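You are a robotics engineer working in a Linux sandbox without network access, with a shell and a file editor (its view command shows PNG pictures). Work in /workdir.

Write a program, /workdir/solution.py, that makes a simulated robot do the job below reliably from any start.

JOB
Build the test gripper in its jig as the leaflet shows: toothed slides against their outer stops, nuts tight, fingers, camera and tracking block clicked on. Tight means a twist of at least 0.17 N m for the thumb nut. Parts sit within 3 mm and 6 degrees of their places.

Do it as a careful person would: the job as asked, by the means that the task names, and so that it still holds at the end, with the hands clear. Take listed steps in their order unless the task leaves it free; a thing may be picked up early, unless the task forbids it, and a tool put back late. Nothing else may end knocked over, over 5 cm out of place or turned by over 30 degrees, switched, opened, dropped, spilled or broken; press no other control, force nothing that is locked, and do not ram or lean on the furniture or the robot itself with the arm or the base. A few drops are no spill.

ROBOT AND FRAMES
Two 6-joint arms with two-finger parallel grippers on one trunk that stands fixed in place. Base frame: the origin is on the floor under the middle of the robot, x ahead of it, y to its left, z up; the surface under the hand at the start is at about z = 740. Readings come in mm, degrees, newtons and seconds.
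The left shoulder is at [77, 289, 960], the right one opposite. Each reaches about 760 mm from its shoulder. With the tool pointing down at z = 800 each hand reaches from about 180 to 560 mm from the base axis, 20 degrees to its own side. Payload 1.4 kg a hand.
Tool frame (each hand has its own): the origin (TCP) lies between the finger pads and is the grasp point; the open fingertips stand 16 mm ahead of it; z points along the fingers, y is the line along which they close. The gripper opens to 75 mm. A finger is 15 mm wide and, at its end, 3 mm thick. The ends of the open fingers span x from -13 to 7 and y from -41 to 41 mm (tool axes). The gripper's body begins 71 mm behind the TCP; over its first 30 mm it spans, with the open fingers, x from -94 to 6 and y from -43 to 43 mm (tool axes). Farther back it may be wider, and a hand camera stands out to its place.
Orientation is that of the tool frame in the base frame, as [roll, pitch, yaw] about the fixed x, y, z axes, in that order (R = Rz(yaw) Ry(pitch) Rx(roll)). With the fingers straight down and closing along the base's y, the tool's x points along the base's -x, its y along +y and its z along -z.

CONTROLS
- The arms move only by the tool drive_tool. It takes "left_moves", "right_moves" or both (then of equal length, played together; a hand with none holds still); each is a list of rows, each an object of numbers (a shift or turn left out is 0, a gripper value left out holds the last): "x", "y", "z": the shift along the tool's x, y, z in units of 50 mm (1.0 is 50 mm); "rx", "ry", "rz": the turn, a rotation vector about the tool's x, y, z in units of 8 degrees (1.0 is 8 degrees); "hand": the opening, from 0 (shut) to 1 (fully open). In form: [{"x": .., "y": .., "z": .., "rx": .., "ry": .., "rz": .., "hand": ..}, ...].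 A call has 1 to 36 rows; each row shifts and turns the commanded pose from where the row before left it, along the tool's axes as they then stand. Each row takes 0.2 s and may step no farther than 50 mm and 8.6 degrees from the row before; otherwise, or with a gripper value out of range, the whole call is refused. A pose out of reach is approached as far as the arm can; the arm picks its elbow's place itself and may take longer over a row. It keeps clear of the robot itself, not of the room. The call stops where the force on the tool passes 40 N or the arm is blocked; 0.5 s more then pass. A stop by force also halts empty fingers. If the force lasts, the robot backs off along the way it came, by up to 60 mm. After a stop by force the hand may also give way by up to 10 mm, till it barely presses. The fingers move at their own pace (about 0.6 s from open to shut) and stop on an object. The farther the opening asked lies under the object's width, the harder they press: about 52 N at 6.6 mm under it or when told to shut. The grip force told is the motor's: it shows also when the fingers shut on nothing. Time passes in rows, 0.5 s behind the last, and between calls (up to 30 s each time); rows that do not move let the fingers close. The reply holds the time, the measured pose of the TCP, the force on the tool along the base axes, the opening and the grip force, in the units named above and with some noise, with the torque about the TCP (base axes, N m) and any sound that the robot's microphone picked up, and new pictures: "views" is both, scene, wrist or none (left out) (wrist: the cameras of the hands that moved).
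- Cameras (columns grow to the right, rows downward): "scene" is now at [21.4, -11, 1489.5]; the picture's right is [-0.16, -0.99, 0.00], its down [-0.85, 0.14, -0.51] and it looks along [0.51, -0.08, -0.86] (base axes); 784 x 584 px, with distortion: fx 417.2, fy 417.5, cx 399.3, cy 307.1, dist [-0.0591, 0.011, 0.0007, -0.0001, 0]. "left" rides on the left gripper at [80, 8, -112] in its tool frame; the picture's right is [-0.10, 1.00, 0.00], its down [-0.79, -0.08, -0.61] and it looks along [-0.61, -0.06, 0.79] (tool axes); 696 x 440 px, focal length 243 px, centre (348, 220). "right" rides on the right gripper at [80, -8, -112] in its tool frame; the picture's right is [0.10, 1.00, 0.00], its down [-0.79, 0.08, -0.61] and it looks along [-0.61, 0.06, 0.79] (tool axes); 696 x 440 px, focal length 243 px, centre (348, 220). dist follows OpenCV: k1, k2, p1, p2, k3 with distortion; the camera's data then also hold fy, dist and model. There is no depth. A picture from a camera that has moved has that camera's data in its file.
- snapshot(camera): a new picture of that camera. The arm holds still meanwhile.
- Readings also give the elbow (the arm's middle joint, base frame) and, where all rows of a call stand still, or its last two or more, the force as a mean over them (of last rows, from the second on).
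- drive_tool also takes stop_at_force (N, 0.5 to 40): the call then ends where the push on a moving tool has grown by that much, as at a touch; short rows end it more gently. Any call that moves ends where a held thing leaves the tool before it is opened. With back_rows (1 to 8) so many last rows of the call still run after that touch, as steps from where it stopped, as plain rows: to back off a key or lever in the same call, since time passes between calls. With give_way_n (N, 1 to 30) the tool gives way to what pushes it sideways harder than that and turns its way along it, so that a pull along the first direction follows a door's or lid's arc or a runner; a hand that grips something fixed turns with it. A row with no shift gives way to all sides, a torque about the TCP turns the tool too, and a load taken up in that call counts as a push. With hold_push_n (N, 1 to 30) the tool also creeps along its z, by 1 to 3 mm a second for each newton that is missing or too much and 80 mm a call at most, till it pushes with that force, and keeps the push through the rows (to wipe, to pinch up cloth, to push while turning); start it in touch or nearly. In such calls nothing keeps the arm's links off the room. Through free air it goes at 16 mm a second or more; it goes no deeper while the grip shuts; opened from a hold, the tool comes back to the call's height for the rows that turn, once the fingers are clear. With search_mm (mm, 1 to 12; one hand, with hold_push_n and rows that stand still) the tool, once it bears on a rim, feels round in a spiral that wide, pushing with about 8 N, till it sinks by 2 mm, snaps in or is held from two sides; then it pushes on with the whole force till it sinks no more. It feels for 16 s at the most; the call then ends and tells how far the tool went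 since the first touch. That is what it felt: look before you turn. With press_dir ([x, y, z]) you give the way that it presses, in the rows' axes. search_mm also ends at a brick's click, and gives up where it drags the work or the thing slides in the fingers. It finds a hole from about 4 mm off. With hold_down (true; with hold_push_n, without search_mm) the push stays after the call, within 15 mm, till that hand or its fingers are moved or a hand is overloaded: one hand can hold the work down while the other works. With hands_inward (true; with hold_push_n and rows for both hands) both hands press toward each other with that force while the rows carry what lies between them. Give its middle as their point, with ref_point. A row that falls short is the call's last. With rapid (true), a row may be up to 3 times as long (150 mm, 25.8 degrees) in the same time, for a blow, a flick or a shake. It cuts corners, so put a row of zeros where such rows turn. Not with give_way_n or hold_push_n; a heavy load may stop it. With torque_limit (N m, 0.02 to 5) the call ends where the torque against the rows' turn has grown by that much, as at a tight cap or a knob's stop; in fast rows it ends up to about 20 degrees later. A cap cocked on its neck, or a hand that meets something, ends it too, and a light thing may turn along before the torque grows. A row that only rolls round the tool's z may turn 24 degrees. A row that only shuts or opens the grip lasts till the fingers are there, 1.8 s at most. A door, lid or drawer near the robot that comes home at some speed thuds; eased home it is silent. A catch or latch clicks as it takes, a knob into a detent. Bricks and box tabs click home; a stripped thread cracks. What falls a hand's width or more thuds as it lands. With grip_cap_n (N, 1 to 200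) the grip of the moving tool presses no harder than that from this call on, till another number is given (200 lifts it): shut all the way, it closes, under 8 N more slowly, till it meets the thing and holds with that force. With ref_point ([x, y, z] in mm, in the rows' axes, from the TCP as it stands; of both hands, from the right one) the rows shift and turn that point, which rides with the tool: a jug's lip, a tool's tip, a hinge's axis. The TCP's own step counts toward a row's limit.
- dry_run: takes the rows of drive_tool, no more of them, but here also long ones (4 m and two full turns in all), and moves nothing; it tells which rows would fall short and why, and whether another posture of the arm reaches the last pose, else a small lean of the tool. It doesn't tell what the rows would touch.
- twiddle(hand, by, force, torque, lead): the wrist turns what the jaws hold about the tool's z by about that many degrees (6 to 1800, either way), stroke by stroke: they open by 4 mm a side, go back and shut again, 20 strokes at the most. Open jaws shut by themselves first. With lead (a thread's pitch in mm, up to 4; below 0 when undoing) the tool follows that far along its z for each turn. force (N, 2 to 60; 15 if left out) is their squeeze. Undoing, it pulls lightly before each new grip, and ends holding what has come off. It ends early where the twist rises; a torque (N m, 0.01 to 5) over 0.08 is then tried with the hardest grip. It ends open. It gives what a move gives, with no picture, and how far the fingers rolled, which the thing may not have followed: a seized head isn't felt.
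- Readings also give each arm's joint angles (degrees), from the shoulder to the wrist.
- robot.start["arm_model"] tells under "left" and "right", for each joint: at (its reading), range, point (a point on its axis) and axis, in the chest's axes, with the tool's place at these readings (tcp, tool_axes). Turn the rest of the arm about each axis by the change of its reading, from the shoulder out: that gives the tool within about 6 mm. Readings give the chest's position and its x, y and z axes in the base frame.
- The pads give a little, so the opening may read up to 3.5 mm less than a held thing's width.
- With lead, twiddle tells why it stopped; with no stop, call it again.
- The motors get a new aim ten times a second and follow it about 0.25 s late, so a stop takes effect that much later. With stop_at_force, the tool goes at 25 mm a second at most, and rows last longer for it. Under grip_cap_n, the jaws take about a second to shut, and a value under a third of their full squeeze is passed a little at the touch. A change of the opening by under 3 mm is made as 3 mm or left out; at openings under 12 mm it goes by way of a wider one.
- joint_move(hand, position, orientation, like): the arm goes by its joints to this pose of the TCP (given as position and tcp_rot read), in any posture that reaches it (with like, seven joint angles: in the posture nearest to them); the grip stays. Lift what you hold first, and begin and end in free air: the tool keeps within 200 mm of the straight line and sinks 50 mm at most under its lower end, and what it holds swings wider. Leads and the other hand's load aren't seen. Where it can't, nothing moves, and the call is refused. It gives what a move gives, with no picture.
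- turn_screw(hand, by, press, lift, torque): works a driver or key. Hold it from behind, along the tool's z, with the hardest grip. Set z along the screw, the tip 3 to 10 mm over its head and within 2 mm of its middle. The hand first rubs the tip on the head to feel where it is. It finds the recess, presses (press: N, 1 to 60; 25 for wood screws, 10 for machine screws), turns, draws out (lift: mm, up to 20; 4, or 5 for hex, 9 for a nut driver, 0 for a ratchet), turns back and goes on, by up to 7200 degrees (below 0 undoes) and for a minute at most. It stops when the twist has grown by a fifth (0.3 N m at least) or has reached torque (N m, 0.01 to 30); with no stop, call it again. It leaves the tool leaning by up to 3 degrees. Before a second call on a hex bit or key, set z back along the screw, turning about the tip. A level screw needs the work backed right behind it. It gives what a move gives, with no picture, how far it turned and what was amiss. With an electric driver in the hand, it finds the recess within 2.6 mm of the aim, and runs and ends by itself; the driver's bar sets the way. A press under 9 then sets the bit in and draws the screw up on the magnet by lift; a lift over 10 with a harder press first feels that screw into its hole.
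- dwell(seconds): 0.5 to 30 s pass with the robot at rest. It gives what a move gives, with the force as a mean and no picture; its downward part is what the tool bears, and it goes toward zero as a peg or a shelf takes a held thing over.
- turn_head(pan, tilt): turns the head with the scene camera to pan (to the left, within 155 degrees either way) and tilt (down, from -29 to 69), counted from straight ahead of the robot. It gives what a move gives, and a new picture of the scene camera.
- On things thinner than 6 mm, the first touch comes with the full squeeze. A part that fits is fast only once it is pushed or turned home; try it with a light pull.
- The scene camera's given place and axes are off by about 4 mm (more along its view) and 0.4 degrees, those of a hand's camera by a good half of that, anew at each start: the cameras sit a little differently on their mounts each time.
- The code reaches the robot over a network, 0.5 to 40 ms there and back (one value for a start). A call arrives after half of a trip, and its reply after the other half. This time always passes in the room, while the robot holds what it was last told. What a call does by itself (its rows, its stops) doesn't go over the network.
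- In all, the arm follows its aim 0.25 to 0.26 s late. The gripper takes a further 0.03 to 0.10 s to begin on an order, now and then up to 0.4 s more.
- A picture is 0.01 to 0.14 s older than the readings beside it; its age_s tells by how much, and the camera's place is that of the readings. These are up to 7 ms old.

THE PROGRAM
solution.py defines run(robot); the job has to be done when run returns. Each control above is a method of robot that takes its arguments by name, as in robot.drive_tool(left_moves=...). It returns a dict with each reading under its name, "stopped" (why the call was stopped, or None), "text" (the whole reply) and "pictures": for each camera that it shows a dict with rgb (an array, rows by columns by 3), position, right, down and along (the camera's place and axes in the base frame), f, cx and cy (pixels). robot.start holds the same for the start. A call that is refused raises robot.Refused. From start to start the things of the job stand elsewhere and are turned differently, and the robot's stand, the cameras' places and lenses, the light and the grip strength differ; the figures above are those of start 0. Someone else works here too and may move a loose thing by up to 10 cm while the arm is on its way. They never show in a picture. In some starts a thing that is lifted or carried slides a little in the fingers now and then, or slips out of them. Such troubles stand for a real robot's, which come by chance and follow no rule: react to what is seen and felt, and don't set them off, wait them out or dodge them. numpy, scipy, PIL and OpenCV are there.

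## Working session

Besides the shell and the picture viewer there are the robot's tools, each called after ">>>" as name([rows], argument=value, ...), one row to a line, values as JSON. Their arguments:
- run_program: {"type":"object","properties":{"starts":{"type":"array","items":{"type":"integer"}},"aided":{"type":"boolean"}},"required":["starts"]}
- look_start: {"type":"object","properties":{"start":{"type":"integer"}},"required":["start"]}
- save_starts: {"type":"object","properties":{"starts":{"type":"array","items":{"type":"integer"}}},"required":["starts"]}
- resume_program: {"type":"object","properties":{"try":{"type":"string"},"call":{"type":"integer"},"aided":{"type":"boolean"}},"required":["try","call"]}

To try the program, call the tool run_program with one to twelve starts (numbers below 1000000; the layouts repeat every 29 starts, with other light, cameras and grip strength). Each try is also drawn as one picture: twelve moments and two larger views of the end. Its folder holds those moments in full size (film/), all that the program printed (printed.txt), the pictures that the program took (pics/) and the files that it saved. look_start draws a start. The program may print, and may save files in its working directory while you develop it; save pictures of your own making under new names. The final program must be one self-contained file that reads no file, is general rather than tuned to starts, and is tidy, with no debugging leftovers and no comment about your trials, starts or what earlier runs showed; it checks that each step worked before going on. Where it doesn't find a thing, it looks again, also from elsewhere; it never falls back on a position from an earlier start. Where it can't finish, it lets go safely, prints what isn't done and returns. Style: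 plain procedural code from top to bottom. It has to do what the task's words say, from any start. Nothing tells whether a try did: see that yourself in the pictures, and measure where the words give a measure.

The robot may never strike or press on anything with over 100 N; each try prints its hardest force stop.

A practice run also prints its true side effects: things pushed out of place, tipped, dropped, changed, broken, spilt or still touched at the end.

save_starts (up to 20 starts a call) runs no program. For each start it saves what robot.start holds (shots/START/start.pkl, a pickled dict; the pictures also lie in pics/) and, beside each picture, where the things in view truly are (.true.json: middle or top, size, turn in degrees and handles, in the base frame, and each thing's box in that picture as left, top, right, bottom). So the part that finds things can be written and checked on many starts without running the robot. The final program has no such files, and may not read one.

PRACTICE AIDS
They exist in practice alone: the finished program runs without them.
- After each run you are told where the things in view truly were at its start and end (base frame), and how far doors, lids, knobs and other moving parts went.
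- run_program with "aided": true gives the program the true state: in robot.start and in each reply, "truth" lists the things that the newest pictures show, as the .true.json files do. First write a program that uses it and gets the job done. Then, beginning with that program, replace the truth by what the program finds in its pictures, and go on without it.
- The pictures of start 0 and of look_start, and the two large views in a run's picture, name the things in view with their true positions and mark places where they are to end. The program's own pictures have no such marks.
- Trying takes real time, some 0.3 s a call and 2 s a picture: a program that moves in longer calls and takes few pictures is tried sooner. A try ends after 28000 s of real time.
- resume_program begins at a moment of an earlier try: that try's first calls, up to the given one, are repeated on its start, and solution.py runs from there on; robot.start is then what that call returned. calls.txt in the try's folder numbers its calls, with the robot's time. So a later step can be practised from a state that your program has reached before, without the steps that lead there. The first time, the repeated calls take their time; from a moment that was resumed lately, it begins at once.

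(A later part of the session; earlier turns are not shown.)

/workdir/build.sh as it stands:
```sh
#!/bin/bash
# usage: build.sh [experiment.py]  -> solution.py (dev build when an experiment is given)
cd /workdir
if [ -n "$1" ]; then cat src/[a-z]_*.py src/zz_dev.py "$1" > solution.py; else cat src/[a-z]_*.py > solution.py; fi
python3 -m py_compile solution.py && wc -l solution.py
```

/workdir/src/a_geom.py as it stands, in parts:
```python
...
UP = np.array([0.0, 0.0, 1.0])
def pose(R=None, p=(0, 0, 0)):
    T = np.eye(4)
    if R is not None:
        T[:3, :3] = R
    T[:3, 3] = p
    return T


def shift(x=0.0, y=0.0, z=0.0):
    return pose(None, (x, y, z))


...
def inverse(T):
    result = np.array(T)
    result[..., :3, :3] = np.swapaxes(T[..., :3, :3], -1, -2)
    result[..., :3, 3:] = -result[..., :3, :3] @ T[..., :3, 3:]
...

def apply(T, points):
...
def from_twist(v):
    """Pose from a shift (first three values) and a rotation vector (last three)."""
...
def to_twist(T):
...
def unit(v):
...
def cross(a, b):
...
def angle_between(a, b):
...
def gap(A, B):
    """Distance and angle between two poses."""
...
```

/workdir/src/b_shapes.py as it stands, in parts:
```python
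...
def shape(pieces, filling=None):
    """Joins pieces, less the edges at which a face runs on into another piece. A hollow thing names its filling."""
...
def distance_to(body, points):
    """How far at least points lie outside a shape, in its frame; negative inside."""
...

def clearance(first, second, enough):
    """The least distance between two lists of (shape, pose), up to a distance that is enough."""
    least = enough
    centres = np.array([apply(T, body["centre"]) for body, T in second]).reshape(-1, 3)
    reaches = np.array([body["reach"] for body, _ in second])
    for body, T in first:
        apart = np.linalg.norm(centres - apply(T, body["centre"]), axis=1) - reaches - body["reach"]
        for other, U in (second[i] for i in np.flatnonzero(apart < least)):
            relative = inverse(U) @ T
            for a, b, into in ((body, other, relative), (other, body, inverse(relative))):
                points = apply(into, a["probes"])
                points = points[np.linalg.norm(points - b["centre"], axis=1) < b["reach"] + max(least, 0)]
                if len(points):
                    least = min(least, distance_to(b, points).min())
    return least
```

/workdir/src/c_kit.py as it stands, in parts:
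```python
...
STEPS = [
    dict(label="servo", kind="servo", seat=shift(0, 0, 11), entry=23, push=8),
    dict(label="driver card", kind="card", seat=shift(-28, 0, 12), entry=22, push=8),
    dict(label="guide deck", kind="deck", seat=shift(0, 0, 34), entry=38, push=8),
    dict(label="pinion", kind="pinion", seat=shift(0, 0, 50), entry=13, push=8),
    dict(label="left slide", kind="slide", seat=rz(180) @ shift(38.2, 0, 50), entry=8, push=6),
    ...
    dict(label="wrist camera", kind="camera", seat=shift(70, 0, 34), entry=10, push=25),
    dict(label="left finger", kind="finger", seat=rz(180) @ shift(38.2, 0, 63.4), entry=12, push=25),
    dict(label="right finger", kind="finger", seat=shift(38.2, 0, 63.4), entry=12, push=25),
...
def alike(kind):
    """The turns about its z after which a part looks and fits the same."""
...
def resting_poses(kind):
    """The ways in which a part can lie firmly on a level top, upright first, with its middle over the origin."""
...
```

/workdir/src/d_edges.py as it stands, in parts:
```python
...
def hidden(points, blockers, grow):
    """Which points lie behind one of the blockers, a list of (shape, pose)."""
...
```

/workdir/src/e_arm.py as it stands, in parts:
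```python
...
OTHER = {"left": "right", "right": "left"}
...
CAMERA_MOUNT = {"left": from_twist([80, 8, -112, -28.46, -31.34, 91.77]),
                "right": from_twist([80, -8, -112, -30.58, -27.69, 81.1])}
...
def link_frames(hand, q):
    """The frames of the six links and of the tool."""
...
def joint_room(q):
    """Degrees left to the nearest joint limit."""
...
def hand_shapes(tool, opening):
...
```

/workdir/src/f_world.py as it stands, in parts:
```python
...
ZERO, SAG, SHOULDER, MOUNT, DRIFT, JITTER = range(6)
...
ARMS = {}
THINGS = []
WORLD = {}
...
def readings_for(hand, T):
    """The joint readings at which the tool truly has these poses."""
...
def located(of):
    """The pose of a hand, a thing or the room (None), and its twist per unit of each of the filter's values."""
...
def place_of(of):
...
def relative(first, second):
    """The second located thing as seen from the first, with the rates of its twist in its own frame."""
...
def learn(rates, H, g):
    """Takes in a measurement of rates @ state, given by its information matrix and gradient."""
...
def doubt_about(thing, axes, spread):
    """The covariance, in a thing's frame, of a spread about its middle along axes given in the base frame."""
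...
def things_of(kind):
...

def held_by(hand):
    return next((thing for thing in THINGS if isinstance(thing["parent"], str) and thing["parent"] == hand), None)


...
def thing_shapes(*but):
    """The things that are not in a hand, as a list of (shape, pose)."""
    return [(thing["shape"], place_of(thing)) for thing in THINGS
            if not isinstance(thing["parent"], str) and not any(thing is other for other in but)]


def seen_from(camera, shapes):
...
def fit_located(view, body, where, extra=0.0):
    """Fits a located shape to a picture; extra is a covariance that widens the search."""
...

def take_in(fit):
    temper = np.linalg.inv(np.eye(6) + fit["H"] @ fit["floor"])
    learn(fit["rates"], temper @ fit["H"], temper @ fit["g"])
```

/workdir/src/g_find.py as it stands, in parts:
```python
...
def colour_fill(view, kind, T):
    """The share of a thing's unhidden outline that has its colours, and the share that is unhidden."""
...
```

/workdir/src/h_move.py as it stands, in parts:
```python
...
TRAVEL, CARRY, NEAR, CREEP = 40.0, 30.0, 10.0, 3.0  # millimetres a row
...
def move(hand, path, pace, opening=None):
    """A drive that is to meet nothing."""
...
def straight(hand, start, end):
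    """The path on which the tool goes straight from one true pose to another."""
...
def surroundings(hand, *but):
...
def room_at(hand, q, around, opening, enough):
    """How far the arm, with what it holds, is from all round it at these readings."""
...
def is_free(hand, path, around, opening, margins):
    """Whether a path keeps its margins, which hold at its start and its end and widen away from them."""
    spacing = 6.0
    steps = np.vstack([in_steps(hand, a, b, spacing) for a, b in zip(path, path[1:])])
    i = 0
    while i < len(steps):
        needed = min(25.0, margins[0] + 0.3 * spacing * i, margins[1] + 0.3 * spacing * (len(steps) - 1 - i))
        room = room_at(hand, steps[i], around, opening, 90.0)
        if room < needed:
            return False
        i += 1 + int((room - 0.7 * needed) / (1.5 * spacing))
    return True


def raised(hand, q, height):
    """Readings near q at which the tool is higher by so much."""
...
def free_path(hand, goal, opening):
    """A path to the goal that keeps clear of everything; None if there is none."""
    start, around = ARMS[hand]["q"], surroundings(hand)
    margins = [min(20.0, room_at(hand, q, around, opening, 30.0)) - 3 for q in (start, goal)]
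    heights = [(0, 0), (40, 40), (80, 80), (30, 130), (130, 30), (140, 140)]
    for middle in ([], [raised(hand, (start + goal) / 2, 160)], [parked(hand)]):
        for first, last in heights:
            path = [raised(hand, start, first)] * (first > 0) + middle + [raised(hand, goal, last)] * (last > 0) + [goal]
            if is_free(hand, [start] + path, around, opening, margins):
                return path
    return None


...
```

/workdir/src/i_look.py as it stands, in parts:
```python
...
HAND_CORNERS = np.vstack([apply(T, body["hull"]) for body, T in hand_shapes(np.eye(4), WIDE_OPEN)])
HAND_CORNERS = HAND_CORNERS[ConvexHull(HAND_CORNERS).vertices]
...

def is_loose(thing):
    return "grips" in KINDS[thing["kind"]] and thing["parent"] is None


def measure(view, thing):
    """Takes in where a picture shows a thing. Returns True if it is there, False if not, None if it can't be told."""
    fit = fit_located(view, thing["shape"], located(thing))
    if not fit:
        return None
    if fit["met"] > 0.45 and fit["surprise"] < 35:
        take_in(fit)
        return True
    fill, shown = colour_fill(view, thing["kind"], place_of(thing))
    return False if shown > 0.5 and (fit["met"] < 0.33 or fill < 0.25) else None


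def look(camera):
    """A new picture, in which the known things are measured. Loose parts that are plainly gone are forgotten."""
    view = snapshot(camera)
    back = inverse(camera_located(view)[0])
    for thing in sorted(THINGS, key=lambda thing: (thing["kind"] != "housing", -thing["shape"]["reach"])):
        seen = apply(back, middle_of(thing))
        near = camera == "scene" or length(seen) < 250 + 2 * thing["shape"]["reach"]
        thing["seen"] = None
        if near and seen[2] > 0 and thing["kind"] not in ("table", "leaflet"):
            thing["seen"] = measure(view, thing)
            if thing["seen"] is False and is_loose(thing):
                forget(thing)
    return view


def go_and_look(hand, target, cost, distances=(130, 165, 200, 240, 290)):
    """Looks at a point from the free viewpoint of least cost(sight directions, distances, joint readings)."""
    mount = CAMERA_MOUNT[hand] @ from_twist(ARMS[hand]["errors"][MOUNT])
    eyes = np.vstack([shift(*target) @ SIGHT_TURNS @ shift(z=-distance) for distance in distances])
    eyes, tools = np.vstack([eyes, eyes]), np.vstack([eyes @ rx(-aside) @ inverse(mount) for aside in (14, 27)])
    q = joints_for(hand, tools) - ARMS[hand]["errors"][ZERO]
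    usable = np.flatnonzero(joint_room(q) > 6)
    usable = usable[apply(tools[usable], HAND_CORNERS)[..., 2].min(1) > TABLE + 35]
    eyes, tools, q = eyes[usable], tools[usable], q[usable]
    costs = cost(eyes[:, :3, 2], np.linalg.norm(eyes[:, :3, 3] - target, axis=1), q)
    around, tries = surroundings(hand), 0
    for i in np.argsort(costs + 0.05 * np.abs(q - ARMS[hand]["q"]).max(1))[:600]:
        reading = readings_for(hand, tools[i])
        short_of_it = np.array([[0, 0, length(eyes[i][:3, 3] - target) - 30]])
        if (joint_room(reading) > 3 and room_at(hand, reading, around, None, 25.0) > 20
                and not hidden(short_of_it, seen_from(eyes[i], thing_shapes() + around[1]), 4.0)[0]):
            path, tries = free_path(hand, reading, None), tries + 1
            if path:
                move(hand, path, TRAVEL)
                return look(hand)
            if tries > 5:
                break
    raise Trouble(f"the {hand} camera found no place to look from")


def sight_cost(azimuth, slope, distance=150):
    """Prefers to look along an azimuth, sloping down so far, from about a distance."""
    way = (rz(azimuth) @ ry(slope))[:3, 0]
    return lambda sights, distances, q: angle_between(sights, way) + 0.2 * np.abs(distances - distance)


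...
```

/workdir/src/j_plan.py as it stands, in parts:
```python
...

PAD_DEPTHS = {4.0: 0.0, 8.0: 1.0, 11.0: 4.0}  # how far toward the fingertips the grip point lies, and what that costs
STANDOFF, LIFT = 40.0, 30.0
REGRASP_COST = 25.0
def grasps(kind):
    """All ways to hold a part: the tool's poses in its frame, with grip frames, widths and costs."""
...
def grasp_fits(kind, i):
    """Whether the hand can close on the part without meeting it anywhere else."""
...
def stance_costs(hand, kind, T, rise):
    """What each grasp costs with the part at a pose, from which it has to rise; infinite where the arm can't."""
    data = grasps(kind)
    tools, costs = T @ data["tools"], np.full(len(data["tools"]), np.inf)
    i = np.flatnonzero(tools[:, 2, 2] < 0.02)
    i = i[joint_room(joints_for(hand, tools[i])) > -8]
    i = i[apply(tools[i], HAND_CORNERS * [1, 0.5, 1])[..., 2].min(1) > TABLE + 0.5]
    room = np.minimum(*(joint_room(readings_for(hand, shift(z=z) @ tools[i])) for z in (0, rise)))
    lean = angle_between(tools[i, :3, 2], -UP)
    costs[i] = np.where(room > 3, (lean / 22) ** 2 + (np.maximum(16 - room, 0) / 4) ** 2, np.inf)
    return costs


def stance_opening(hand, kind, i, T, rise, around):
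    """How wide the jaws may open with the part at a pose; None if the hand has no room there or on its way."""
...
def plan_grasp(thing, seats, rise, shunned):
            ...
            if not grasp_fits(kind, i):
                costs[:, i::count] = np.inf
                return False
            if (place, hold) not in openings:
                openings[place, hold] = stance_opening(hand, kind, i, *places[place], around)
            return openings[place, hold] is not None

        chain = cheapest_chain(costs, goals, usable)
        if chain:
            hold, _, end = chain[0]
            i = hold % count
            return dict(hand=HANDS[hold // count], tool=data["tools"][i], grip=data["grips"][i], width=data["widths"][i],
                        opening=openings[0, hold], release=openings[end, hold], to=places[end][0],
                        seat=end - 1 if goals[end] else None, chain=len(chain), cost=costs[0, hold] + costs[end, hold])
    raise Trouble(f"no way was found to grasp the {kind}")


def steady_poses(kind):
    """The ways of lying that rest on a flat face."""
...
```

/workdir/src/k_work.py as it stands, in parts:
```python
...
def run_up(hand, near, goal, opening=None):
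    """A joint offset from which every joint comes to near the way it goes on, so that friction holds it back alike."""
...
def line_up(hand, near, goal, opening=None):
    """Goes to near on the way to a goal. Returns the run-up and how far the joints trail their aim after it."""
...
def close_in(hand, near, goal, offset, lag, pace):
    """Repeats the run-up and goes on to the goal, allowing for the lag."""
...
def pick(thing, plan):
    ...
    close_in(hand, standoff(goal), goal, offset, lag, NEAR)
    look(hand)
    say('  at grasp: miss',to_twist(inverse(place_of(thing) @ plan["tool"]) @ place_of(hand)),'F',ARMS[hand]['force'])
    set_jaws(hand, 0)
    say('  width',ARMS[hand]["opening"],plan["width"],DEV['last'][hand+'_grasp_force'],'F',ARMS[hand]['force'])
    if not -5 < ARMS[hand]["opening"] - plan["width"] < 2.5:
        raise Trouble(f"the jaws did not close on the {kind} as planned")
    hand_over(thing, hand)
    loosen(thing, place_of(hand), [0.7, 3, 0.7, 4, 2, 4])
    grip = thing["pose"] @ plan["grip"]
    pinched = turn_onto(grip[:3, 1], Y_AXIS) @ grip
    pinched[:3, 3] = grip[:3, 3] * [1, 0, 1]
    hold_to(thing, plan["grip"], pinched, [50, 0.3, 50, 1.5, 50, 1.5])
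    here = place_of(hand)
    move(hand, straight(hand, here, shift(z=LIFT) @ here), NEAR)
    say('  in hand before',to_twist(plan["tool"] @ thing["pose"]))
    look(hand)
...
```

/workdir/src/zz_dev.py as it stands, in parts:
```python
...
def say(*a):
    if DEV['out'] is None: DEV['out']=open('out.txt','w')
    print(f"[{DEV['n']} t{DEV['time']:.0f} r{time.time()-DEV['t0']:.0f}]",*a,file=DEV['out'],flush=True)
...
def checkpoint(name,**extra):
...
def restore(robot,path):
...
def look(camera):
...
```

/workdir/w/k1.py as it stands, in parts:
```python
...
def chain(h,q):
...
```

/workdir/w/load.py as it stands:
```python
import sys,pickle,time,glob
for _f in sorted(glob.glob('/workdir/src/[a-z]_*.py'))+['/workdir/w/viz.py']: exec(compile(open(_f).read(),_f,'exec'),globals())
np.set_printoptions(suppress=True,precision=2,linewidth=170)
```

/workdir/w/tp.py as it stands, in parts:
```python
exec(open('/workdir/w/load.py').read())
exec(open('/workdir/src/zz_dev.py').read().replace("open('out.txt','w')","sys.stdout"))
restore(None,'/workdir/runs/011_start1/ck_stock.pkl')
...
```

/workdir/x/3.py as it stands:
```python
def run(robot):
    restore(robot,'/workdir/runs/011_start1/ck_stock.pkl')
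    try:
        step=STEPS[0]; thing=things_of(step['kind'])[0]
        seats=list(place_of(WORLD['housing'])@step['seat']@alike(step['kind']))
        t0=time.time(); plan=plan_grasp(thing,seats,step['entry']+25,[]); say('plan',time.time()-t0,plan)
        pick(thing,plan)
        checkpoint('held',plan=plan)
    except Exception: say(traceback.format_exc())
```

```bash
cd /workdir; cat > w/tq.py <<'E'
exec(open('/workdir/w/load.py').read())
exec(open('/workdir/src/zz_dev.py').read().replace("open('out.txt','w')","sys.stdout"))
restore(None,'/workdir/runs/011_start1/ck_stock.pkl')
H=WORLD['housing']
import collections
for step in STEPS:
    kind=step['kind']
    thing=[t for t in things_of(kind) if t['parent'] is None][0]
    if step['label'] in ('servo','cover','left finger'):
        seat=place_of(H)@step['seat']; data=grasps(kind); around=thing_shapes(thing)+WORLD['clutter']
        for name,T in (('pick',place_of(thing)),('seat',seat)):
            h='left'
            c=stance_costs(h,kind,T,30); I=np.flatnonzero(np.isfinite(c)); I=I[np.argsort(c[I]+data['costs'][I])][:150]
            fits=[i for i in I if grasp_fits(kind,i)]
            ok=[i for i in fits if stance_opening(h,kind,i,T,30,around)]
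            print(step['label'],name,len(I),len(fits),len(ok))
            for i in (fits[:4] if not ok else []):
                tool=T@data['tools'][i]
                print('   ',data['grips'][i][:3,3],data['widths'][i],data['costs'][i],tool[:3,2],[(t['kind'],round(float(c),1)) for t in THINGS if t is not thing for c in [clearance(hand_shapes(tool,data['widths'][i]+7),[(t['shape'],place_of(t))],5)] if c<5],
                  clearance(hand_shapes(tool,data['widths'][i]+7),WORLD['clutter'],5))
    thing.update(parent=H,pose=step['seat'])
print([(T[:3,3],b['reach']) for b,T in WORLD['clutter']])
E
python3 w/tq.py
```

```text
servo pick 126 126 109
servo seat 66 66 0
    [10.  0. 18.] 22 0.0 [ 0.   -0.17 -0.98] [('jig', -1.2), ('housing', -9.1)] 5
    [10.  0. 30.] 22 0.0 [ 0.   -0.17 -0.98] [('housing', -2.8)] 5
    [10.  0. 30.] 40 0.0 [ 0.17  0.   -0.98] [('housing', -2.8)] 5
    [10.  0. 18.] 40 0.0 [ 0.17  0.   -0.98] [('jig', -1.2), ('housing', -10.4)] 5
cover pick 19 0 0
cover seat 150 24 19
left finger pick 0 0 0
left finger seat 133 103 65
[(array([547.79, 487.15, 740.  ]), 94.19842781341492)]
```

```bash
cd /workdir; sed -i "s/if step\['label'\] in ('servo','cover','left finger')/if step['label'] in ('left finger','right finger')/; s/h='left'/h='right'/" w/tq.py; python3 w/tq.py; python3 - <<'E'
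exec(open('/workdir/w/load.py').read())
print([r[2].round(2) for r in resting_poses('finger')], len(steady_poses('finger')))
E
```

```text
left finger pick 9 7 0
    [0.  0.  8.5] 18.2 1.0 [ 0.38 -0.01 -0.92] [('rack', -2.4)] 5
    [0.  0.  8.5] 18.2 1.0 [ 0.54 -0.01 -0.84] [('rack', -2.3)] 5
    [0.  0.  8.5] 18.2 4.0 [ 0.22 -0.01 -0.98] [('rack', 1.3)] 5
    [0.  0.  8.5] 18.2 1.0 [ 0.68 -0.01 -0.74] [('rack', -2.1), ('tip', 4.8)] 5
left finger seat 72 50 33
right finger pick 0 0 0
right finger seat 85 59 43
[(array([547.79, 487.15, 740.  ]), 94.19842781341492)]
[array([0., 0., 1., 0.]), array([-0.,  1., -0.,  8.]), array([ 0., -1.,  0.,  8.]), array([0.99, 0.  , 0.12, 9.04]), array([-0.94,  0.  , -0.35, 14.04])] 3
```

```bash
cd /workdir; python3 - <<'E'
s=open('src/j_plan.py').read()
s=s.replace("PAD_DEPTHS = {4.0: 0.0, 8.0: 1.0, 11.0: 4.0}  # how far toward the fingertips the grip point lies, and what that costs","PAD_DEPTHS = {4: 0.0, 8: 1.0, 11: 3.0, 14: 7.0}  # how far toward the fingertips the grip point lies, and its cost")
s=s.replace("""        if chain:
            hold, _, end""","""        if chain and (regrasping or costs[0, chain[0][0]] + costs[chain[0][2], chain[0][0]] < REGRASP_COST + 10):
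            hold, _, end""")
open('src/j_plan.py','w').write(s)
E
python3 w/tp.py
```

```text
servo 0.4 left chain 1 cost 11.1 w 22 40 40 grip [10.  0. 30.] lean 10.0 10.0 [ 33.  64.  48.  60.  79. -51.]
driver card 0.2 right chain 1 cost 16.0 w 8 26 20 grip [ 0.  0. 31.] lean 29.0 30.0 [ 42.  60.  59.  38. 107.  41.]
guide deck 0.1 left chain 1 cost 2.5 w 54 72 72 grip [-28.   0.  15.] lean 20.0 20.0 [ 26.  52.  71.  45.  70. -57.]
pinion 0.6 left chain 1 cost 4.5 w 14 32 32 grip [ 0.   0.  14.5] lean 0.0 0.0 [ 36.  59.  55.  65.  87. -94.]
left slide 0.2 right chain 1 cost 16.8 w 9.9 27.9 27.9 grip [ 0.   0.  20.5] lean 30.0 30.0 [ 35.  64.  43.  53.  63. -49.]
right slide 0.4 right chain 1 cost 36.9 w 9.9 27.9 27.9 grip [ 0.   0.  20.5] lean 30.0 30.0 [ 20.  50.  80.  37.  59. 115.]
cover 0.4 left chain 1 cost 16.1 w 22.7 40.7 40.7 grip [ 0.  0. 11.] lean 30.0 30.0 [ 35.  42.  86.  24. 104.  36.]
far thumb nut 0.6 left chain 1 cost 4.0 w 25 43 37 grip [ 0.   0.  11.5] lean 20.0 20.0 [ 30.  61.  47.  55. 102.  49.]
near thumb nut 0.4 left chain 1 cost 1.5 w 25 43 43 grip [ 0.   0.  11.5] lean 0.0 0.0 [ 39.  50.  70.  58.  87. -91.]
tracking block 2.0 left chain 2 cost 4.7 w 24.0 42.0 42.0 grip [ 0.  0. 13.] lean 30.0 30.0 [ 42.  34. 118.  -4.  79. -10.]
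wrist camera 0.7 right chain 2 cost 1.0 w 24 42 42 grip [ 0.   0.  12.5] lean 0.0 0.0 [ 38.  46.  93.  41.  87. 100.]
left finger 0.8 right chain 2 cost 8.1 w 18.2 36.2 36.2 grip [0.  0.  8.5] lean 12.0 20.0 [  0.  32. 118.  31. 108.  93.]
right finger 0.7 right chain 2 cost 15.4 w 8.1 26.1 26.1 grip [-9.  0. 44.] lean 50.0 40.0 [23. 52. 90. 42. 47. 84.]
left fingertip 0.1 right chain 1 cost 10.1 w 14 32 32 grip [ 0.  0. 10.] lean 30.0 30.0 [ 42.  57.  49.  51. 107.  41.]
right fingertip 0.0 right chain 1 cost 10.6 w 14 32 32 grip [ 0.  0. 10.] lean 20.0 20.0 [35. 55. 51. 57. 99. 36.]
```

```bash
cd /workdir; sed -i 's/costs\[i\] = np.where(room > 3, (lean \/ 22) \*\* 2 + (np.maximum(16 - room, 0) \/ 4) \*\* 2, np.inf)/costs[i] = np.where(room > 5, (lean \/ 22) ** 2 + (np.maximum(18 - room, 0) \/ 3) ** 2, np.inf)/' src/j_plan.py; ./build.sh x/3.py
```

```text
1895 solution.py
```

>>> resume_program(try="011_start1", call=61)

```text
start 1: the program ran to its end; ended at 160 s after 8 calls; force stops 0; side effects: gr motor is still touched; picture: runs/013_start1/film.png
truly, at the start (base frame, mm): servo motor middle [469.0, 337.0, 766.0], turned 31.0 degrees; driver card middle [565.0, -164.0, 762.0], turned -90.0 degrees; guide deck middle [630.0, 305.0, 752.0], turned -179.0 degrees; brass pinion middle [438.0, 280.0, 749.0], turned -162.0 degrees; toothed slide middle [308.0, -115.0, 753.0], turned 87.0 degrees; toothed slide middle [389.0, -154.0, 753.0], turned -72.0 degrees; slotted cover middle [636.0, 80.0, 748.0], turned 60.0 degrees; rubber fingertip middle [327.0, -257.0, 749.0], turned 153.0 degrees; rubber fingertip middle [436.0, -248.0, 749.0], turned 61.0 degrees; thumb nut middle [325.0, 151.0, 748.0], turned 24.0 degrees;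 gripper finger middle [656.0, -189.0, 748.0], turned -105.0 degrees; thumb nut middle [297.0, -32.0, 748.0], turned 36.0 degrees; gripper finger middle [603.0, -277.0, 751.0], turned 89.0 degrees; wrist camera middle [495.0, -158.0, 752.0], turned 62.0 degrees; tracking block middle [439.0, 457.0, 752.0], turned -127.0 degrees; gripper housing middle [495.0, 30.0, 779.0], turned -90.0 degrees
truly, at the end (base frame, mm): servo motor middle [466.0, 338.0, 792.0], turned 31.0 degrees; driver card middle [565.0, -164.0, 762.0], turned -90.0 degrees; guide deck middle [630.0, 305.0, 752.0], turned -179.0 degrees; brass pinion middle [438.0, 280.0, 749.0], turned -162.0 degrees; toothed slide middle [308.0, -115.0, 753.0], turned 87.0 degrees; toothed slide middle [389.0, -154.0, 753.0], turned -72.0 degrees; slotted cover middle [636.0, 80.0, 748.0], turned 60.0 degrees; rubber fingertip middle [327.0, -257.0, 749.0], turned 153.0 degrees; rubber fingertip middle [436.0, -248.0, 749.0], turned 61.0 degrees; thumb nut middle [325.0, 151.0, 748.0], turned 24.0 degrees; gripper finger middle [656.0, -189.0, 748.0], turned -105.0 degrees; thumb nut middle [297.0, -32.0, 748.0], turned 36.0 degrees; gripper finger middle [603.0, -277.0, 751.0], turned 89.0 degrees; wrist camera middle [495.0, -158.0, 752.0], turned 62.0 degrees; tracking block middle [439.0, 457.0, 752.0], turned -127.0 degrees; tennis ball middle [547.0, 480.0, 777.0], turned -121.0 degrees
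```

```bash
cd /workdir; cat > o <<'E'
#!/bin/bash
# last run's out.txt
d=$(ls -d /workdir/runs/* | tail -1); echo $d; cat $d/out.txt | cut -c1-${1:-260}
E
chmod +x o; ./o
```

```text
/workdir/runs/013_start1
[61 t0 r1] plan 0.3830866813659668 {'hand': 'left', 'tool': array([[-0.98,  0.  ,  0.17,  6.09],
       [ 0.  ,  1.  ,  0.  ,  0.  ],
       [-0.17,  0.  , -0.98, 43.53],
       [ 0.  ,  0.  ,  0.  ,  1.  ]]), 'grip': array([[-0.98,  0.  ,  0.17, 10.  ],
       [ 0.  ,  1.  ,  0.  ,  0.  ],
       [-0.17,  0.  , -0.98, 30.  ],
       [ 0.  ,  0.  ,  0.  ,  1.  ]]), 'width': 22, 'opening': 40, 'release': 40, 'to': array([[  0.  ,   1.  ,  -0.  , 490.9 ],
       [ -1.  ,   0.  ,   0.  ,  32.27],
       [  0.  ,   0.  ,   1.  , 750.92],
       [  0.  ,   0.  ,   0.  ,   1.  ]]), 'seat': 0, 'chain': 1, 'cost': 12.069213}
[64 t154 r2]   look left jig87 deck80 serv83 bloc52 pini63 
[66 t157 r3]   look left deck87 cove82 serv79 bloc53 pini60 
[66 t157 r3]   at grasp: miss [ 0.4   1.11  0.58  0.01 -0.01  0.02] F [-0.5  0.7  0.2]
[67 t158 r4]   width 21.1 22 55.1 F [-1.  -0.2  0.2]
[68 t160 r4]   in hand before [ 0.28 -0.02  0.64 -0.02  0.01  0.  ]
[69 t160 r5]   look left deck76 serv78 bloc53 pini61 
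[69 t160 r5]   in hand True [ 0.71 -0.02  1.39 -0.01  0.04  0.47] [0.49 0.29 0.69 0.37 0.4  0.68]
[69 t160 r5] CHECKPOINT held call 69
```

```bash
cd /workdir; cat >> src/k_work.py <<'E'
def watch(hand, target):
    """Brings the other hand's camera to look at a point across this hand's line of sight."""
    along = unit(target - (place_of(hand) @ CAMERA_MOUNT[hand])[:3, 3])

    def cost(sights, distances, q):
        spread = np.degrees(np.arcsin(np.abs(cross(sights, along)[:, 2]).clip(0, 1)))
        return np.abs(angle_between(sights, -UP) - 58) / 2 - spread + 0.3 * distances

    return go_and_look(OTHER[hand], target, cost)


def tool_for(thing, T):
    """The pose to ask of a hand so that the part it holds comes to a pose."""
    hand = thing["parent"]
    return T @ inverse(from_twist(ARMS[hand]["errors"][JITTER]) @ thing["pose"])


def miss_of(thing, T):
    """A held part's pose as a twist from where it should be, and its spread."""
    return to_twist(inverse(T) @ place_of(thing))


E
cat > x/4.py <<'E'
def rel(thing,step):
    H=WORLD['housing']; T,rates=relative(located(H),located(thing))
    seat=min(step['seat']@alike(step['kind']),key=lambda S:gap(S,T)[1])
    return f"miss {to_twist(inverse(seat)@T)} sd {np.sqrt(np.diag(rates@WORLD['cov']@rates.T))} F {ARMS[thing['parent']]['force'] if isinstance(thing['parent'],str) else ''}"
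def run(robot):
    d=restore(robot,'/workdir/runs/013_start1/ck_held.pkl'); plan=d['plan']
    try:
        step=STEPS[0]; h=plan['hand']; thing=held_by(h); H=WORLD['housing']
        seat=step['seat']@alike(step['kind'])[plan['seat']]
        at=lambda z: tool_for(thing,place_of(H)@shift(z=z)@seat)
        e=step['entry']
        offset,lag=line_up(h,at(e+7),at(0)); say(offset,lag,rel(thing,step))
        look(h); say(rel(thing,step))
        watch(h,apply(place_of(H)@seat,[0,0,e+5])); say(rel(thing,step))
        checkpoint('hover',plan=plan,offset=offset,lag=lag)
        close_in(h,at(e+7),at(e+3),offset,lag,NEAR); say(rel(thing,step))
        look(h); look(OTHER[h]); say(rel(thing,step))
        close_in(h,at(e+7),at(e-4),offset,lag,NEAR); say(rel(thing,step))
        look(h); look(OTHER[h]); say(rel(thing,step))
        for z in (10,0,-5,-12):
            move(h,straight(h,place_of(h),at(z))[-1:]-lag,NEAR); say(z,rel(thing,step))
        look(h); look(OTHER[h]); say(rel(thing,step))
    except Exception: say(traceback.format_exc())
E
./build.sh x/4.py
```

```text
1931 solution.py
```

>>> resume_program(try="013_start1", call=69)

```text
start 1: the program ran to its end; ended at 160 s after 0 calls; force stops 0; side effects: gr motor is still touched; picture: runs/014_start1/film.png
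truly, at the start (base frame, mm): servo motor middle [469.0, 337.0, 766.0], turned 31.0 degrees; driver card middle [565.0, -164.0, 762.0], turned -90.0 degrees; guide deck middle [630.0, 305.0, 752.0], turned -179.0 degrees; brass pinion middle [438.0, 280.0, 749.0], turned -162.0 degrees; toothed slide middle [308.0, -115.0, 753.0], turned 87.0 degrees; toothed slide middle [389.0, -154.0, 753.0], turned -72.0 degrees; slotted cover middle [636.0, 80.0, 748.0], turned 60.0 degrees; rubber fingertip middle [327.0, -257.0, 749.0], turned 153.0 degrees; rubber fingertip middle [436.0, -248.0, 749.0], turned 61.0 degrees; thumb nut middle [325.0, 151.0, 748.0], turned 24.0 degrees; gripper finger middle [656.0, -189.0, 748.0], turned -105.0 degrees; thumb nut middle [297.0, -32.0, 748.0], turned 36.0 degrees; gripper finger middle [603.0, -277.0, 751.0], turned 89.0 degrees; wrist camera middle [495.0, -158.0, 752.0], turned 62.0 degrees; tracking block middle [439.0, 457.0, 752.0], turned -127.0 degrees; gripper housing middle [495.0, 30.0, 779.0], turned -90.0 degrees
truly, at the end (base frame, mm): servo motor middle [466.0, 338.0, 792.0], turned 31.0 degrees; driver card middle [565.0, -164.0, 762.0], turned -90.0 degrees; guide deck middle [630.0, 305.0, 752.0], turned -179.0 degrees; brass pinion middle [438.0, 280.0, 749.0], turned -162.0 degrees; toothed slide middle [308.0, -115.0, 753.0], turned 87.0 degrees; toothed slide middle [389.0, -154.0, 753.0], turned -72.0 degrees; slotted cover middle [636.0, 80.0, 748.0], turned 60.0 degrees; rubber fingertip middle [327.0, -257.0, 749.0], turned 153.0 degrees; rubber fingertip middle [436.0, -248.0, 749.0], turned 61.0 degrees; thumb nut middle [325.0, 151.0, 748.0], turned 24.0 degrees; gripper finger middle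 [656.0, -189.0, 748.0], turned -105.0 degrees; thumb nut middle [297.0, -32.0, 748.0], turned 36.0 degrees; gripper finger middle [603.0, -277.0, 751.0], turned 89.0 degrees; wrist camera middle [495.0, -158.0, 752.0], turned 62.0 degrees; tracking block middle [439.0, 457.0, 752.0], turned -127.0 degrees; tennis ball middle [547.0, 480.0, 777.0], turned -121.0 degrees
```

```bash
cd /workdir; ./o
```

```text
/workdir/runs/014_start1
[69 t0 r4] Traceback (most recent call last):
  File "solution.py", line 1920, in run
    offset,lag=line_up(h,at(e+7),at(0)); say(offset,lag,rel(thing,step))
               ~~~~~~~^^^^^^^^^^^^^^^^^
  File "solution.py", line 1793, in line_up
    travel(hand, q + offset, opening)
    ~~~~~~^^^^^^^^^^^^^^^^^^^^^^^^^^^
  File "solution.py", line 1426, in travel
    raise Trouble(f"the {hand} arm found no free way")
<run_path>.Trouble: the left arm found no free way
```

```bash
cd /workdir; cat > w/dev.py <<'E'
exec(open('/workdir/w/load.py').read())
exec(compile(open('/workdir/src/zz_dev.py').read().replace("open('out.txt','w')","sys.stdout"),'zz','exec'))
E
cat > w/tq.py <<'E'
exec(open('/workdir/w/dev.py').read())
d=restore(None,'/workdir/runs/013_start1/ck_held.pkl'); plan=d['plan']
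step=STEPS[0]; h=plan['hand']; thing=held_by(h); H=WORLD['housing']
seat=step['seat']
at=lambda z: tool_for(thing,place_of(H)@shift(z=z)@seat)
e=step['entry']
off=run_up(h,at(e+7),at(0)); q=readings_for(h,at(e+7)); ar=surroundings(h)
print(off,q,[room_at(h,x,ar,None,30) for x in (ARMS[h]['q'],q,q+off)])
for hh in (0,20,40,80,130): print(hh,room_at(h,raised(h,q+off,hh),ar,None,30),link_frames(h,raised(h,q+off,hh))[6][:3,3],room_at(h,raised(h,ARMS[h]['q'],hh),ar,None,30),link_frames(h,raised(h,ARMS[h]['q'],hh))[6][:3,3])
E
python3 w/tq.py
```

```text
[-0.8  -1.74 -2.78  3.11 -1.1  -1.2 ] [ 32.92  62.25  44.55  65.46  79.13 -51.65] [26.201746691979494, 7.111331708297165, 18.503020828464923]
0 18.503020828464923 [495.72  26.28 851.45] 26.201746691979494 [466.4 339.8 809.1]
20 17.983747911180018 [495.52  26.39 871.2 ] 30 [466.28 339.79 828.73]
40 30 [495.06  26.66 890.92] 30 [465.81 339.72 848.34]
80 30 [493.4   27.67 930.22] 30 [463.82 339.46 887.47]
130 30 [489.88  29.84 979.07] 30 [459.28 338.84 936.15]
```

```bash
cd /workdir; python3 - <<'E'
s=open('src/h_move.py').read()
s=s.replace("margins[0] + 0.3 * spacing * i, margins[1] + 0.3 * spacing * (len(steps) - 1 - i))","margins[0] + 0.2 * spacing * i, margins[1] + 0.2 * spacing * (len(steps) - 1 - i))")
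s=s.replace("[min(20.0, room_at(hand, q, around, opening, 30.0)) - 3 for q in (start, goal)]","[min(room, 0.4 * room) - 2 for room in (room_at(hand, q, around, opening, 30.0) for q in (start, goal))]")
open('src/h_move.py','w').write(s)
E
./build.sh x/4.py
```

```text
1931 solution.py
```

>>> resume_program(try="013_start1", call=69)

```text
start 1: the program ran to its end; ended at 166 s after 3 calls; force stops 0; side effects: gr motor is still touched; picture: runs/015_start1/film.png
truly, at the start (base frame, mm): servo motor middle [469.0, 337.0, 766.0], turned 31.0 degrees; driver card middle [565.0, -164.0, 762.0], turned -90.0 degrees; guide deck middle [630.0, 305.0, 752.0], turned -179.0 degrees; brass pinion middle [438.0, 280.0, 749.0], turned -162.0 degrees; toothed slide middle [308.0, -115.0, 753.0], turned 87.0 degrees; toothed slide middle [389.0, -154.0, 753.0], turned -72.0 degrees; slotted cover middle [636.0, 80.0, 748.0], turned 60.0 degrees; rubber fingertip middle [327.0, -257.0, 749.0], turned 153.0 degrees; rubber fingertip middle [436.0, -248.0, 749.0], turned 61.0 degrees; thumb nut middle [325.0, 151.0, 748.0], turned 24.0 degrees; gripper finger middle [656.0, -189.0, 748.0], turned -105.0 degrees; thumb nut middle [297.0, -32.0, 748.0], turned 36.0 degrees; gripper finger middle [603.0, -277.0, 751.0], turned 89.0 degrees; wrist camera middle [495.0, -158.0, 752.0], turned 62.0 degrees; tracking block middle [439.0, 457.0, 752.0], turned -127.0 degrees; gripper housing middle [495.0, 30.0, 779.0], turned -90.0 degrees
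truly, at the end (base frame, mm): servo motor middle [495.0, 23.0, 806.0], turned -90.0 degrees; driver card middle [565.0, -164.0, 762.0], turned -90.0 degrees; toothed slide middle [308.0, -115.0, 753.0], turned 87.0 degrees; toothed slide middle [389.0, -154.0, 753.0], turned -72.0 degrees; slotted cover middle [636.0, 80.0, 748.0], turned 60.0 degrees; rubber fingertip middle [327.0, -257.0, 749.0], turned 153.0 degrees; rubber fingertip middle [436.0, -248.0, 749.0], turned 61.0 degrees; thumb nut middle [325.0, 151.0, 748.0], turned 24.0 degrees; gripper finger middle [656.0, -189.0, 748.0], turned -105.0 degrees; thumb nut middle [297.0, -32.0, 748.0], turned 36.0 degrees; gripper finger middle [603.0, -277.0, 751.0], turned 89.0 degrees; wrist camera middle [495.0, -158.0, 752.0], turned 62.0 degrees; tracking block middle [439.0, 457.0, 752.0], turned -127.0 degrees; gripper housing middle [495.0, 30.0, 779.0], turned -90.0 degrees; gripper leaflet middle [827.0, 10.0, 873.0], turned -88.0 degrees
```

```bash
cd /workdir; ./o
```

```text
/workdir/runs/015_start1
[71 t166 r2] [-0.8  -1.74 -2.78  3.11 -1.1  -1.2 ] [-0.12  0.18 -0.22  0.3  -0.19 -0.13] miss [-1.31 -0.21 29.8  -0.21  0.09  0.07] sd [1.47 1.6  1.32 0.51 0.52 0.71] F [ 0.3 -0.2 -0.6]
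[72 t166 r3]   look left hous67 jig?37 rack68 cove72 serv60 
[72 t166 r3] miss [-2.55  0.15 29.55 -0.1   0.27  0.32] sd [0.4  0.23 0.52 0.31 0.33 0.5 ] F [ 0.3 -0.2 -0.6]
[72 t166 r5] Traceback (most recent call last):
  File "solution.py", line 1922, in run
    watch(h,apply(place_of(H)@seat,[0,0,e+5])); say(rel(thing,step))
    ~~~~~^^^^^^^^^^^^^^^^^^^^^^^^^^^^^^^^^^^^^
  File "solution.py", line 1843, in watch
    return go_and_look(OTHER[hand], target, cost)
  File "solution.py", line 1501, in go_and_look
    raise Trouble(f"the {hand} camera found no place to look from")
<run_path>.Trouble: the right camera found no place to look from
```

```bash
cd /workdir; python3 - <<'E'
s=open('src/i_look.py').read()
old=s[s.index("    eyes, tools, q = eyes[usable], tools[usable], q[usable]"):s.index("        reading = readings_for(hand, tools[i])")]
new='''    around, tries = surroundings(hand), 0
    sight_lines = eyes[:, None, :3, 3] + np.linspace(0, 0.75, 6)[:, None] * (target - eyes[:, None, :3, 3])
    for body, T in around[1][bool(held_by(OTHER[hand])):]:
        for points, needed in ((apply(tools[usable], HAND_CORNERS), 40), (sight_lines[usable], 5)):
            room = distance_to(body, apply(inverse(T), points.reshape(-1, 3))).reshape(points.shape[:2]).min(1)
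            usable = usable[room > needed]
    eyes, tools, q = eyes[usable], tools[usable], q[usable]
    costs = cost(eyes[:, :3, 2], np.linalg.norm(eyes[:, :3, 3] - target, axis=1), q)
    for i in np.argsort(costs + 0.05 * np.abs(q - ARMS[hand]["q"]).max(1))[:600]:
'''
new=new.replace('''        for points, needed in ((apply(tools[usable], HAND_CORNERS), 40), (sight_lines[usable], 5)):
            room = distance_to(body, apply(inverse(T), points.reshape(-1, 3))).reshape(points.shape[:2]).min(1)
            usable = usable[room > needed]
''','''        usable = usable[least_distances(body, T, apply(tools[usable], HAND_CORNERS)) > 40]
        usable = usable[least_distances(body, T, sight_lines[usable]) > 5]
''')
s=s.replace(old,new)
open('src/i_look.py','w').write(s)
s=open('src/b_shapes.py').read()
s=s.replace('''def clearance(first''','''def least_distances(body, T, groups):
    """For each group of points, how far at least it lies outside a shape at a pose; exact only near it."""
    points = apply(inverse(T), groups)
    distances = np.linalg.norm(points - body["centre"], axis=-1) - body["reach"]
    near = distances < 50
    if near.any():
        distances[near] = distance_to(body, points[near])
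    return distances.min(-1)


def clearance(first''')
open('src/b_shapes.py','w').write(s)
E
./build.sh x/4.py
```

```text
1945 solution.py
```

>>> resume_program(try="013_start1", call=69)

```text
start 1: the program ran to its end; ended at 166 s after 3 calls; force stops 0; side effects: gr motor is still touched; picture: runs/016_start1/film.png
truly, at the start (base frame, mm): servo motor middle [469.0, 337.0, 766.0], turned 31.0 degrees; driver card middle [565.0, -164.0, 762.0], turned -90.0 degrees; guide deck middle [630.0, 305.0, 752.0], turned -179.0 degrees; brass pinion middle [438.0, 280.0, 749.0], turned -162.0 degrees; toothed slide middle [308.0, -115.0, 753.0], turned 87.0 degrees; toothed slide middle [389.0, -154.0, 753.0], turned -72.0 degrees; slotted cover middle [636.0, 80.0, 748.0], turned 60.0 degrees; rubber fingertip middle [327.0, -257.0, 749.0], turned 153.0 degrees; rubber fingertip middle [436.0, -248.0, 749.0], turned 61.0 degrees; thumb nut middle [325.0, 151.0, 748.0], turned 24.0 degrees; gripper finger middle [656.0, -189.0, 748.0], turned -105.0 degrees; thumb nut middle [297.0, -32.0, 748.0], turned 36.0 degrees; gripper finger middle [603.0, -277.0, 751.0], turned 89.0 degrees; wrist camera middle [495.0, -158.0, 752.0], turned 62.0 degrees; tracking block middle [439.0, 457.0, 752.0], turned -127.0 degrees; gripper housing middle [495.0, 30.0, 779.0], turned -90.0 degrees
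truly, at the end (base frame, mm): servo motor middle [495.0, 23.0, 802.0], turned -91.0 degrees; driver card middle [565.0, -164.0, 762.0], turned -90.0 degrees; toothed slide middle [308.0, -115.0, 753.0], turned 87.0 degrees; toothed slide middle [389.0, -154.0, 753.0], turned -72.0 degrees; slotted cover middle [636.0, 80.0, 748.0], turned 60.0 degrees; rubber fingertip middle [327.0, -257.0, 749.0], turned 153.0 degrees; rubber fingertip middle [436.0, -248.0, 749.0], turned 61.0 degrees; thumb nut middle [325.0, 151.0, 748.0], turned 24.0 degrees; gripper finger middle [656.0, -189.0, 748.0], turned -105.0 degrees; thumb nut middle [297.0, -32.0, 748.0], turned 36.0 degrees; gripper finger middle [603.0, -277.0, 751.0], turned 89.0 degrees; wrist camera middle [495.0, -158.0, 752.0], turned 62.0 degrees; tracking block middle [439.0, 457.0, 752.0], turned -127.0 degrees; gripper housing middle [495.0, 30.0, 779.0], turned -90.0 degrees; gripper leaflet middle [827.0, 10.0, 873.0], turned -88.0 degrees
```

```bash
cd /workdir; ./o
```

```text
/workdir/runs/016_start1
[71 t166 r2] [-0.8  -1.74 -2.78  3.11 -1.1  -1.2 ] [-0.18  0.32 -0.44  0.37 -0.43 -0.28] miss [-0.75  0.03 29.54 -0.3  -0.12 -0.04] sd [1.47 1.6  1.32 0.51 0.52 0.71] F [ 0.3 -0.1 -0.5]
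[72 t166 r3]   look left hous67 jig?38 rack66 cove72 serv!33 
[72 t166 r3] miss [-1.91  0.24 29.17 -0.27  0.01 -0.  ] sd [0.47 0.27 0.58 0.39 0.42 0.66] F [ 0.3 -0.1 -0.5]
[72 t166 r5] Traceback (most recent call last):
  File "solution.py", line 1936, in run
    watch(h,apply(place_of(H)@seat,[0,0,e+5])); say(rel(thing,step))
    ~~~~~^^^^^^^^^^^^^^^^^^^^^^^^^^^^^^^^^^^^^
  File "solution.py", line 1857, in watch
    return go_and_look(OTHER[hand], target, cost)
  File "solution.py", line 1515, in go_and_look
    raise Trouble(f"the {hand} camera found no place to look from")
<run_path>.Trouble: the right camera found no place to look from
```

```bash
cd /workdir; cat > w/tq.py <<'E'
exec(open('/workdir/w/dev.py').read())
d=restore(None,'/workdir/runs/013_start1/ck_held.pkl'); plan=d['plan']
step=STEPS[0]; h=plan['hand']; thing=held_by(h); H=WORLD['housing']
seat=step['seat']
at=lambda z: tool_for(thing,place_of(H)@shift(z=z)@seat)
e=step['entry']
ARMS[h]['q']=readings_for(h,at(e+7))
import inspect
src=open('/workdir/src/i_look.py').read(); src=src[src.index('def go_and_look'):src.index('def sight_cost')]
src=src.replace("    costs = cost(","    print(len(q))\n    costs = cost(").replace("        if (joint_room(reading) > 3","        print(i,round(costs[i]),joint_room(reading).round(),round(room_at(hand, reading, around, None, 25.0)),hidden(short_of_it, seen_from(eyes[i], thing_shapes() + around[1]), 4.0)[0],eyes[i][:3,2],eyes[i][:3,3])\n        if (joint_room(reading) > 3").replace("            if path:","            print('path',path)\n            if path:").replace('[:600]','[:25]')
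exec(src)
watch(h,apply(place_of(H)@seat,[0,0,e+5]))
E
python3 w/tq.py 2>&1 | cut -c1-200 | head -40
```

```text
107
55 48 35.0 5 False [ 0.88  0.24 -0.41] [279.2  -24.45 876.54]
50 49 36.0 -53 True [ 0.79  0.   -0.62] [301.85  32.3  926.68]
49 49 20.0 -32 True [ 0.98  0.   -0.21] [256.22  32.3  828.82]
65 50 8.0 22 False [ 0.94 -0.25 -0.21] [264.22  93.06 828.82]
path None
0 52 35.0 -3 False [ 0.94  0.25 -0.21] [264.22 -28.46 828.82]
54 52 31.0 19 False [ 0.94  0.25 -0.21] [264.22 -28.46 828.82]
58 52 21.0 17 False [ 0.79  0.46 -0.41] [301.1  -77.33 876.54]
59 54 23.0 10 False [ 0.68  0.39 -0.62] [327.19 -62.26 926.68]
1 56 24.0 5 False [ 0.85  0.49 -0.21] [287.67 -85.08 828.82]
57 56 17.0 20 False [ 0.85  0.49 -0.21] [287.67 -85.08 828.82]
60 57 6.0 16 False [ 0.65  0.65 -0.41] [ 335.94 -122.73  876.54]
61 59 8.0 10 False [ 0.56  0.56 -0.62] [ 357.25 -101.43  926.68]
9 61 38.0 -10 True [ 0.91  0.   -0.41] [226.05  32.3  896.87]
73 61 6.0 22 True [ 0.91  0.   -0.41] [226.05  32.3  896.87]
10 61 10.0 15 True [ 0.91  0.   -0.41] [226.05  32.3  896.87]
47 61 26.0 -7 False [ 0.88 -0.24 -0.41] [235.08 100.87 896.87]
48 61 14.0 16 False [ 0.88 -0.24 -0.41] [235.08 100.87 896.87]
106 61 22.0 -10 False [ 0.88 -0.24 -0.41] [235.08 100.87 896.87]
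8 61 16.0 -49 True [ 0.91  0.   -0.41] [226.05  32.3  896.87]
18 63 36.0 -6 False [ 0.88  0.24 -0.41] [235.08 -36.27 896.87]
53 62 47.0 -65 False [ 0.62  0.   -0.79] [343.22  32.3  968.04]
51 62 12.0 4 False [ 0.62  0.   -0.79] [343.22  32.3  968.04]
52 62 36.0 -39 False [ 0.62  0.   -0.79] [343.22  32.3  968.04]
81 63 9.0 15 False [ 0.88  0.24 -0.41] [235.08 -36.27 896.87]
68 62 30.0 -54 False [ 0.59 -0.16 -0.79] [348.25  70.54 968.04]
Traceback (most recent call last):
  File "/workdir/w/tq.py", line 12, in <module>
    watch(h,apply(place_of(H)@seat,[0,0,e+5]))
    ~~~~~^^^^^^^^^^^^^^^^^^^^^^^^^^^^^^^^^^^^^
  File "/workdir/src/k_work.py", line 71, in watch
    return go_and_look(OTHER[hand], target, cost)
  File "<string>", line 30, in go_and_look
Trouble: the right camera found no place to look from
```

```bash
cd /workdir; python3 - <<'E'
s=open('src/f_world.py').read()
old=s[s.index("def take_in(fit):"):]
new='''def tempered(fit):
    """A fit's information matrix and gradient, with what can't be trusted in any one picture allowed for."""
    temper = np.linalg.inv(np.eye(6) + fit["H"] @ fit["floor"])
    return temper @ fit["H"], temper @ fit["g"]


def likelihood(fit, extra=0.0):
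    """The logarithm of how likely a fit is, given what was known before it and an extra covariance."""
    H, g = tempered(fit)
    cov = fit["rates"] @ WORLD["cov"] @ fit["rates"].T + extra
    M = np.eye(6) + H @ cov
    return (g @ cov @ np.linalg.solve(M, g) - np.linalg.slogdet(M)[1]) / 2


def take_in(fit):
    learn(fit["rates"], *tempered(fit))


'''
s=s.replace(old,new)
open('src/f_world.py','w').write(s)
s=open('src/i_look.py').read()
old=s[s.index("def measure(view, thing):"):s.index("def look(camera):")]
new='''def play_of(thing):
    """The covariance by which a thing may have slid since it was last seen."""
    if is_held(thing):
        return doubt_about(thing, place_of(thing["parent"]), [3, 0.3, 3, 1.5, 7, 1.5])
    return doubt_about(thing, np.eye(4), thing.get("play", np.zeros(6)))


def measure(view, thing):
    """Takes in where a picture shows a thing. Returns True if it is there, False if not, None if it can't be told."""
    play = play_of(thing)
    fit = fit_located(view, thing["shape"], located(thing), play)
    if not fit:
        return None
    if fit["met"] > 0.45 and fit["surprise"] < 35:
        if likelihood(fit, play) > likelihood(fit) + 2:
            say('   SLID',thing['kind'],fit['twist'])
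            WORLD["cov"][thing["slot"], thing["slot"]] += play
        take_in(fit)
        return True
    fill, shown = colour_fill(view, thing["kind"], place_of(thing))
    return False if shown > 0.5 and (fit["met"] < 0.33 or fill < 0.25) else None


'''
s=s.replace(old,new)
s=s.replace('''def is_loose(thing):''','''def is_loose(thing):''')
open('src/i_look.py','w').write(s)
s=open('src/f_world.py').read()
s=s.replace('''def held_by(hand):
    return next((thing for thing in THINGS if isinstance(thing["parent"], str) and thing["parent"] == hand), None)''','''def is_held(thing):
    return isinstance(thing["parent"], str)


def held_by(hand):
    return next((thing for thing in THINGS if is_held(thing) and thing["parent"] == hand), None)''')
s=s.replace('''if not isinstance(thing["parent"], str) and not any(''','''if not is_held(thing) and not any(''')
open('src/f_world.py','w').write(s)
s=open('src/k_work.py').read()
s=s.replace("[0.7, 3, 0.7, 4, 2, 4]","[0.25, 3, 0.25, 4, 1, 4]")
open('src/k_work.py','w').write(s)
E
cat > x/4.py <<'E'
def rel(thing,step):
    H=WORLD['housing']; T,rates=relative(located(H),located(thing))
    seat=min(step['seat']@alike(step['kind']),key=lambda S:gap(S,T)[1])
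    return f"miss {to_twist(inverse(seat)@T)} sd {np.sqrt(np.diag(rates@WORLD['cov']@rates.T))} F {ARMS[thing['parent']]['force'] if isinstance(thing['parent'],str) else ''}"
def run(robot):
    d=restore(robot,'/workdir/runs/013_start1/ck_held.pkl'); plan=d['plan']
    try:
        step=STEPS[0]; h=plan['hand']; thing=held_by(h); H=WORLD['housing']
        seat=step['seat']@alike(step['kind'])[plan['seat']]
        at=lambda z: tool_for(thing,place_of(H)@shift(z=z)@seat)
        e=step['entry']
        offset,lag=line_up(h,at(e+7),at(0)); say(offset,lag,rel(thing,step))
        look(h); say(rel(thing,step))
        checkpoint('hover',plan=plan,offset=offset,lag=lag)
        close_in(h,at(e+7),at(e+3),offset,lag,NEAR); say(rel(thing,step))
        look(h); say(rel(thing,step))
        close_in(h,at(e+7),at(e-4),offset,lag,NEAR); say(rel(thing,step))
        look(h); say(rel(thing,step))
        for z in (10,0,-5,-12):
            move(h,straight(h,place_of(h),at(z))[-1:]-lag,NEAR); say(z,rel(thing,step))
        look(h); say(rel(thing,step))
    except Exception: say(traceback.format_exc())
E
./build.sh x/4.py
```

```text
1972 solution.py
```

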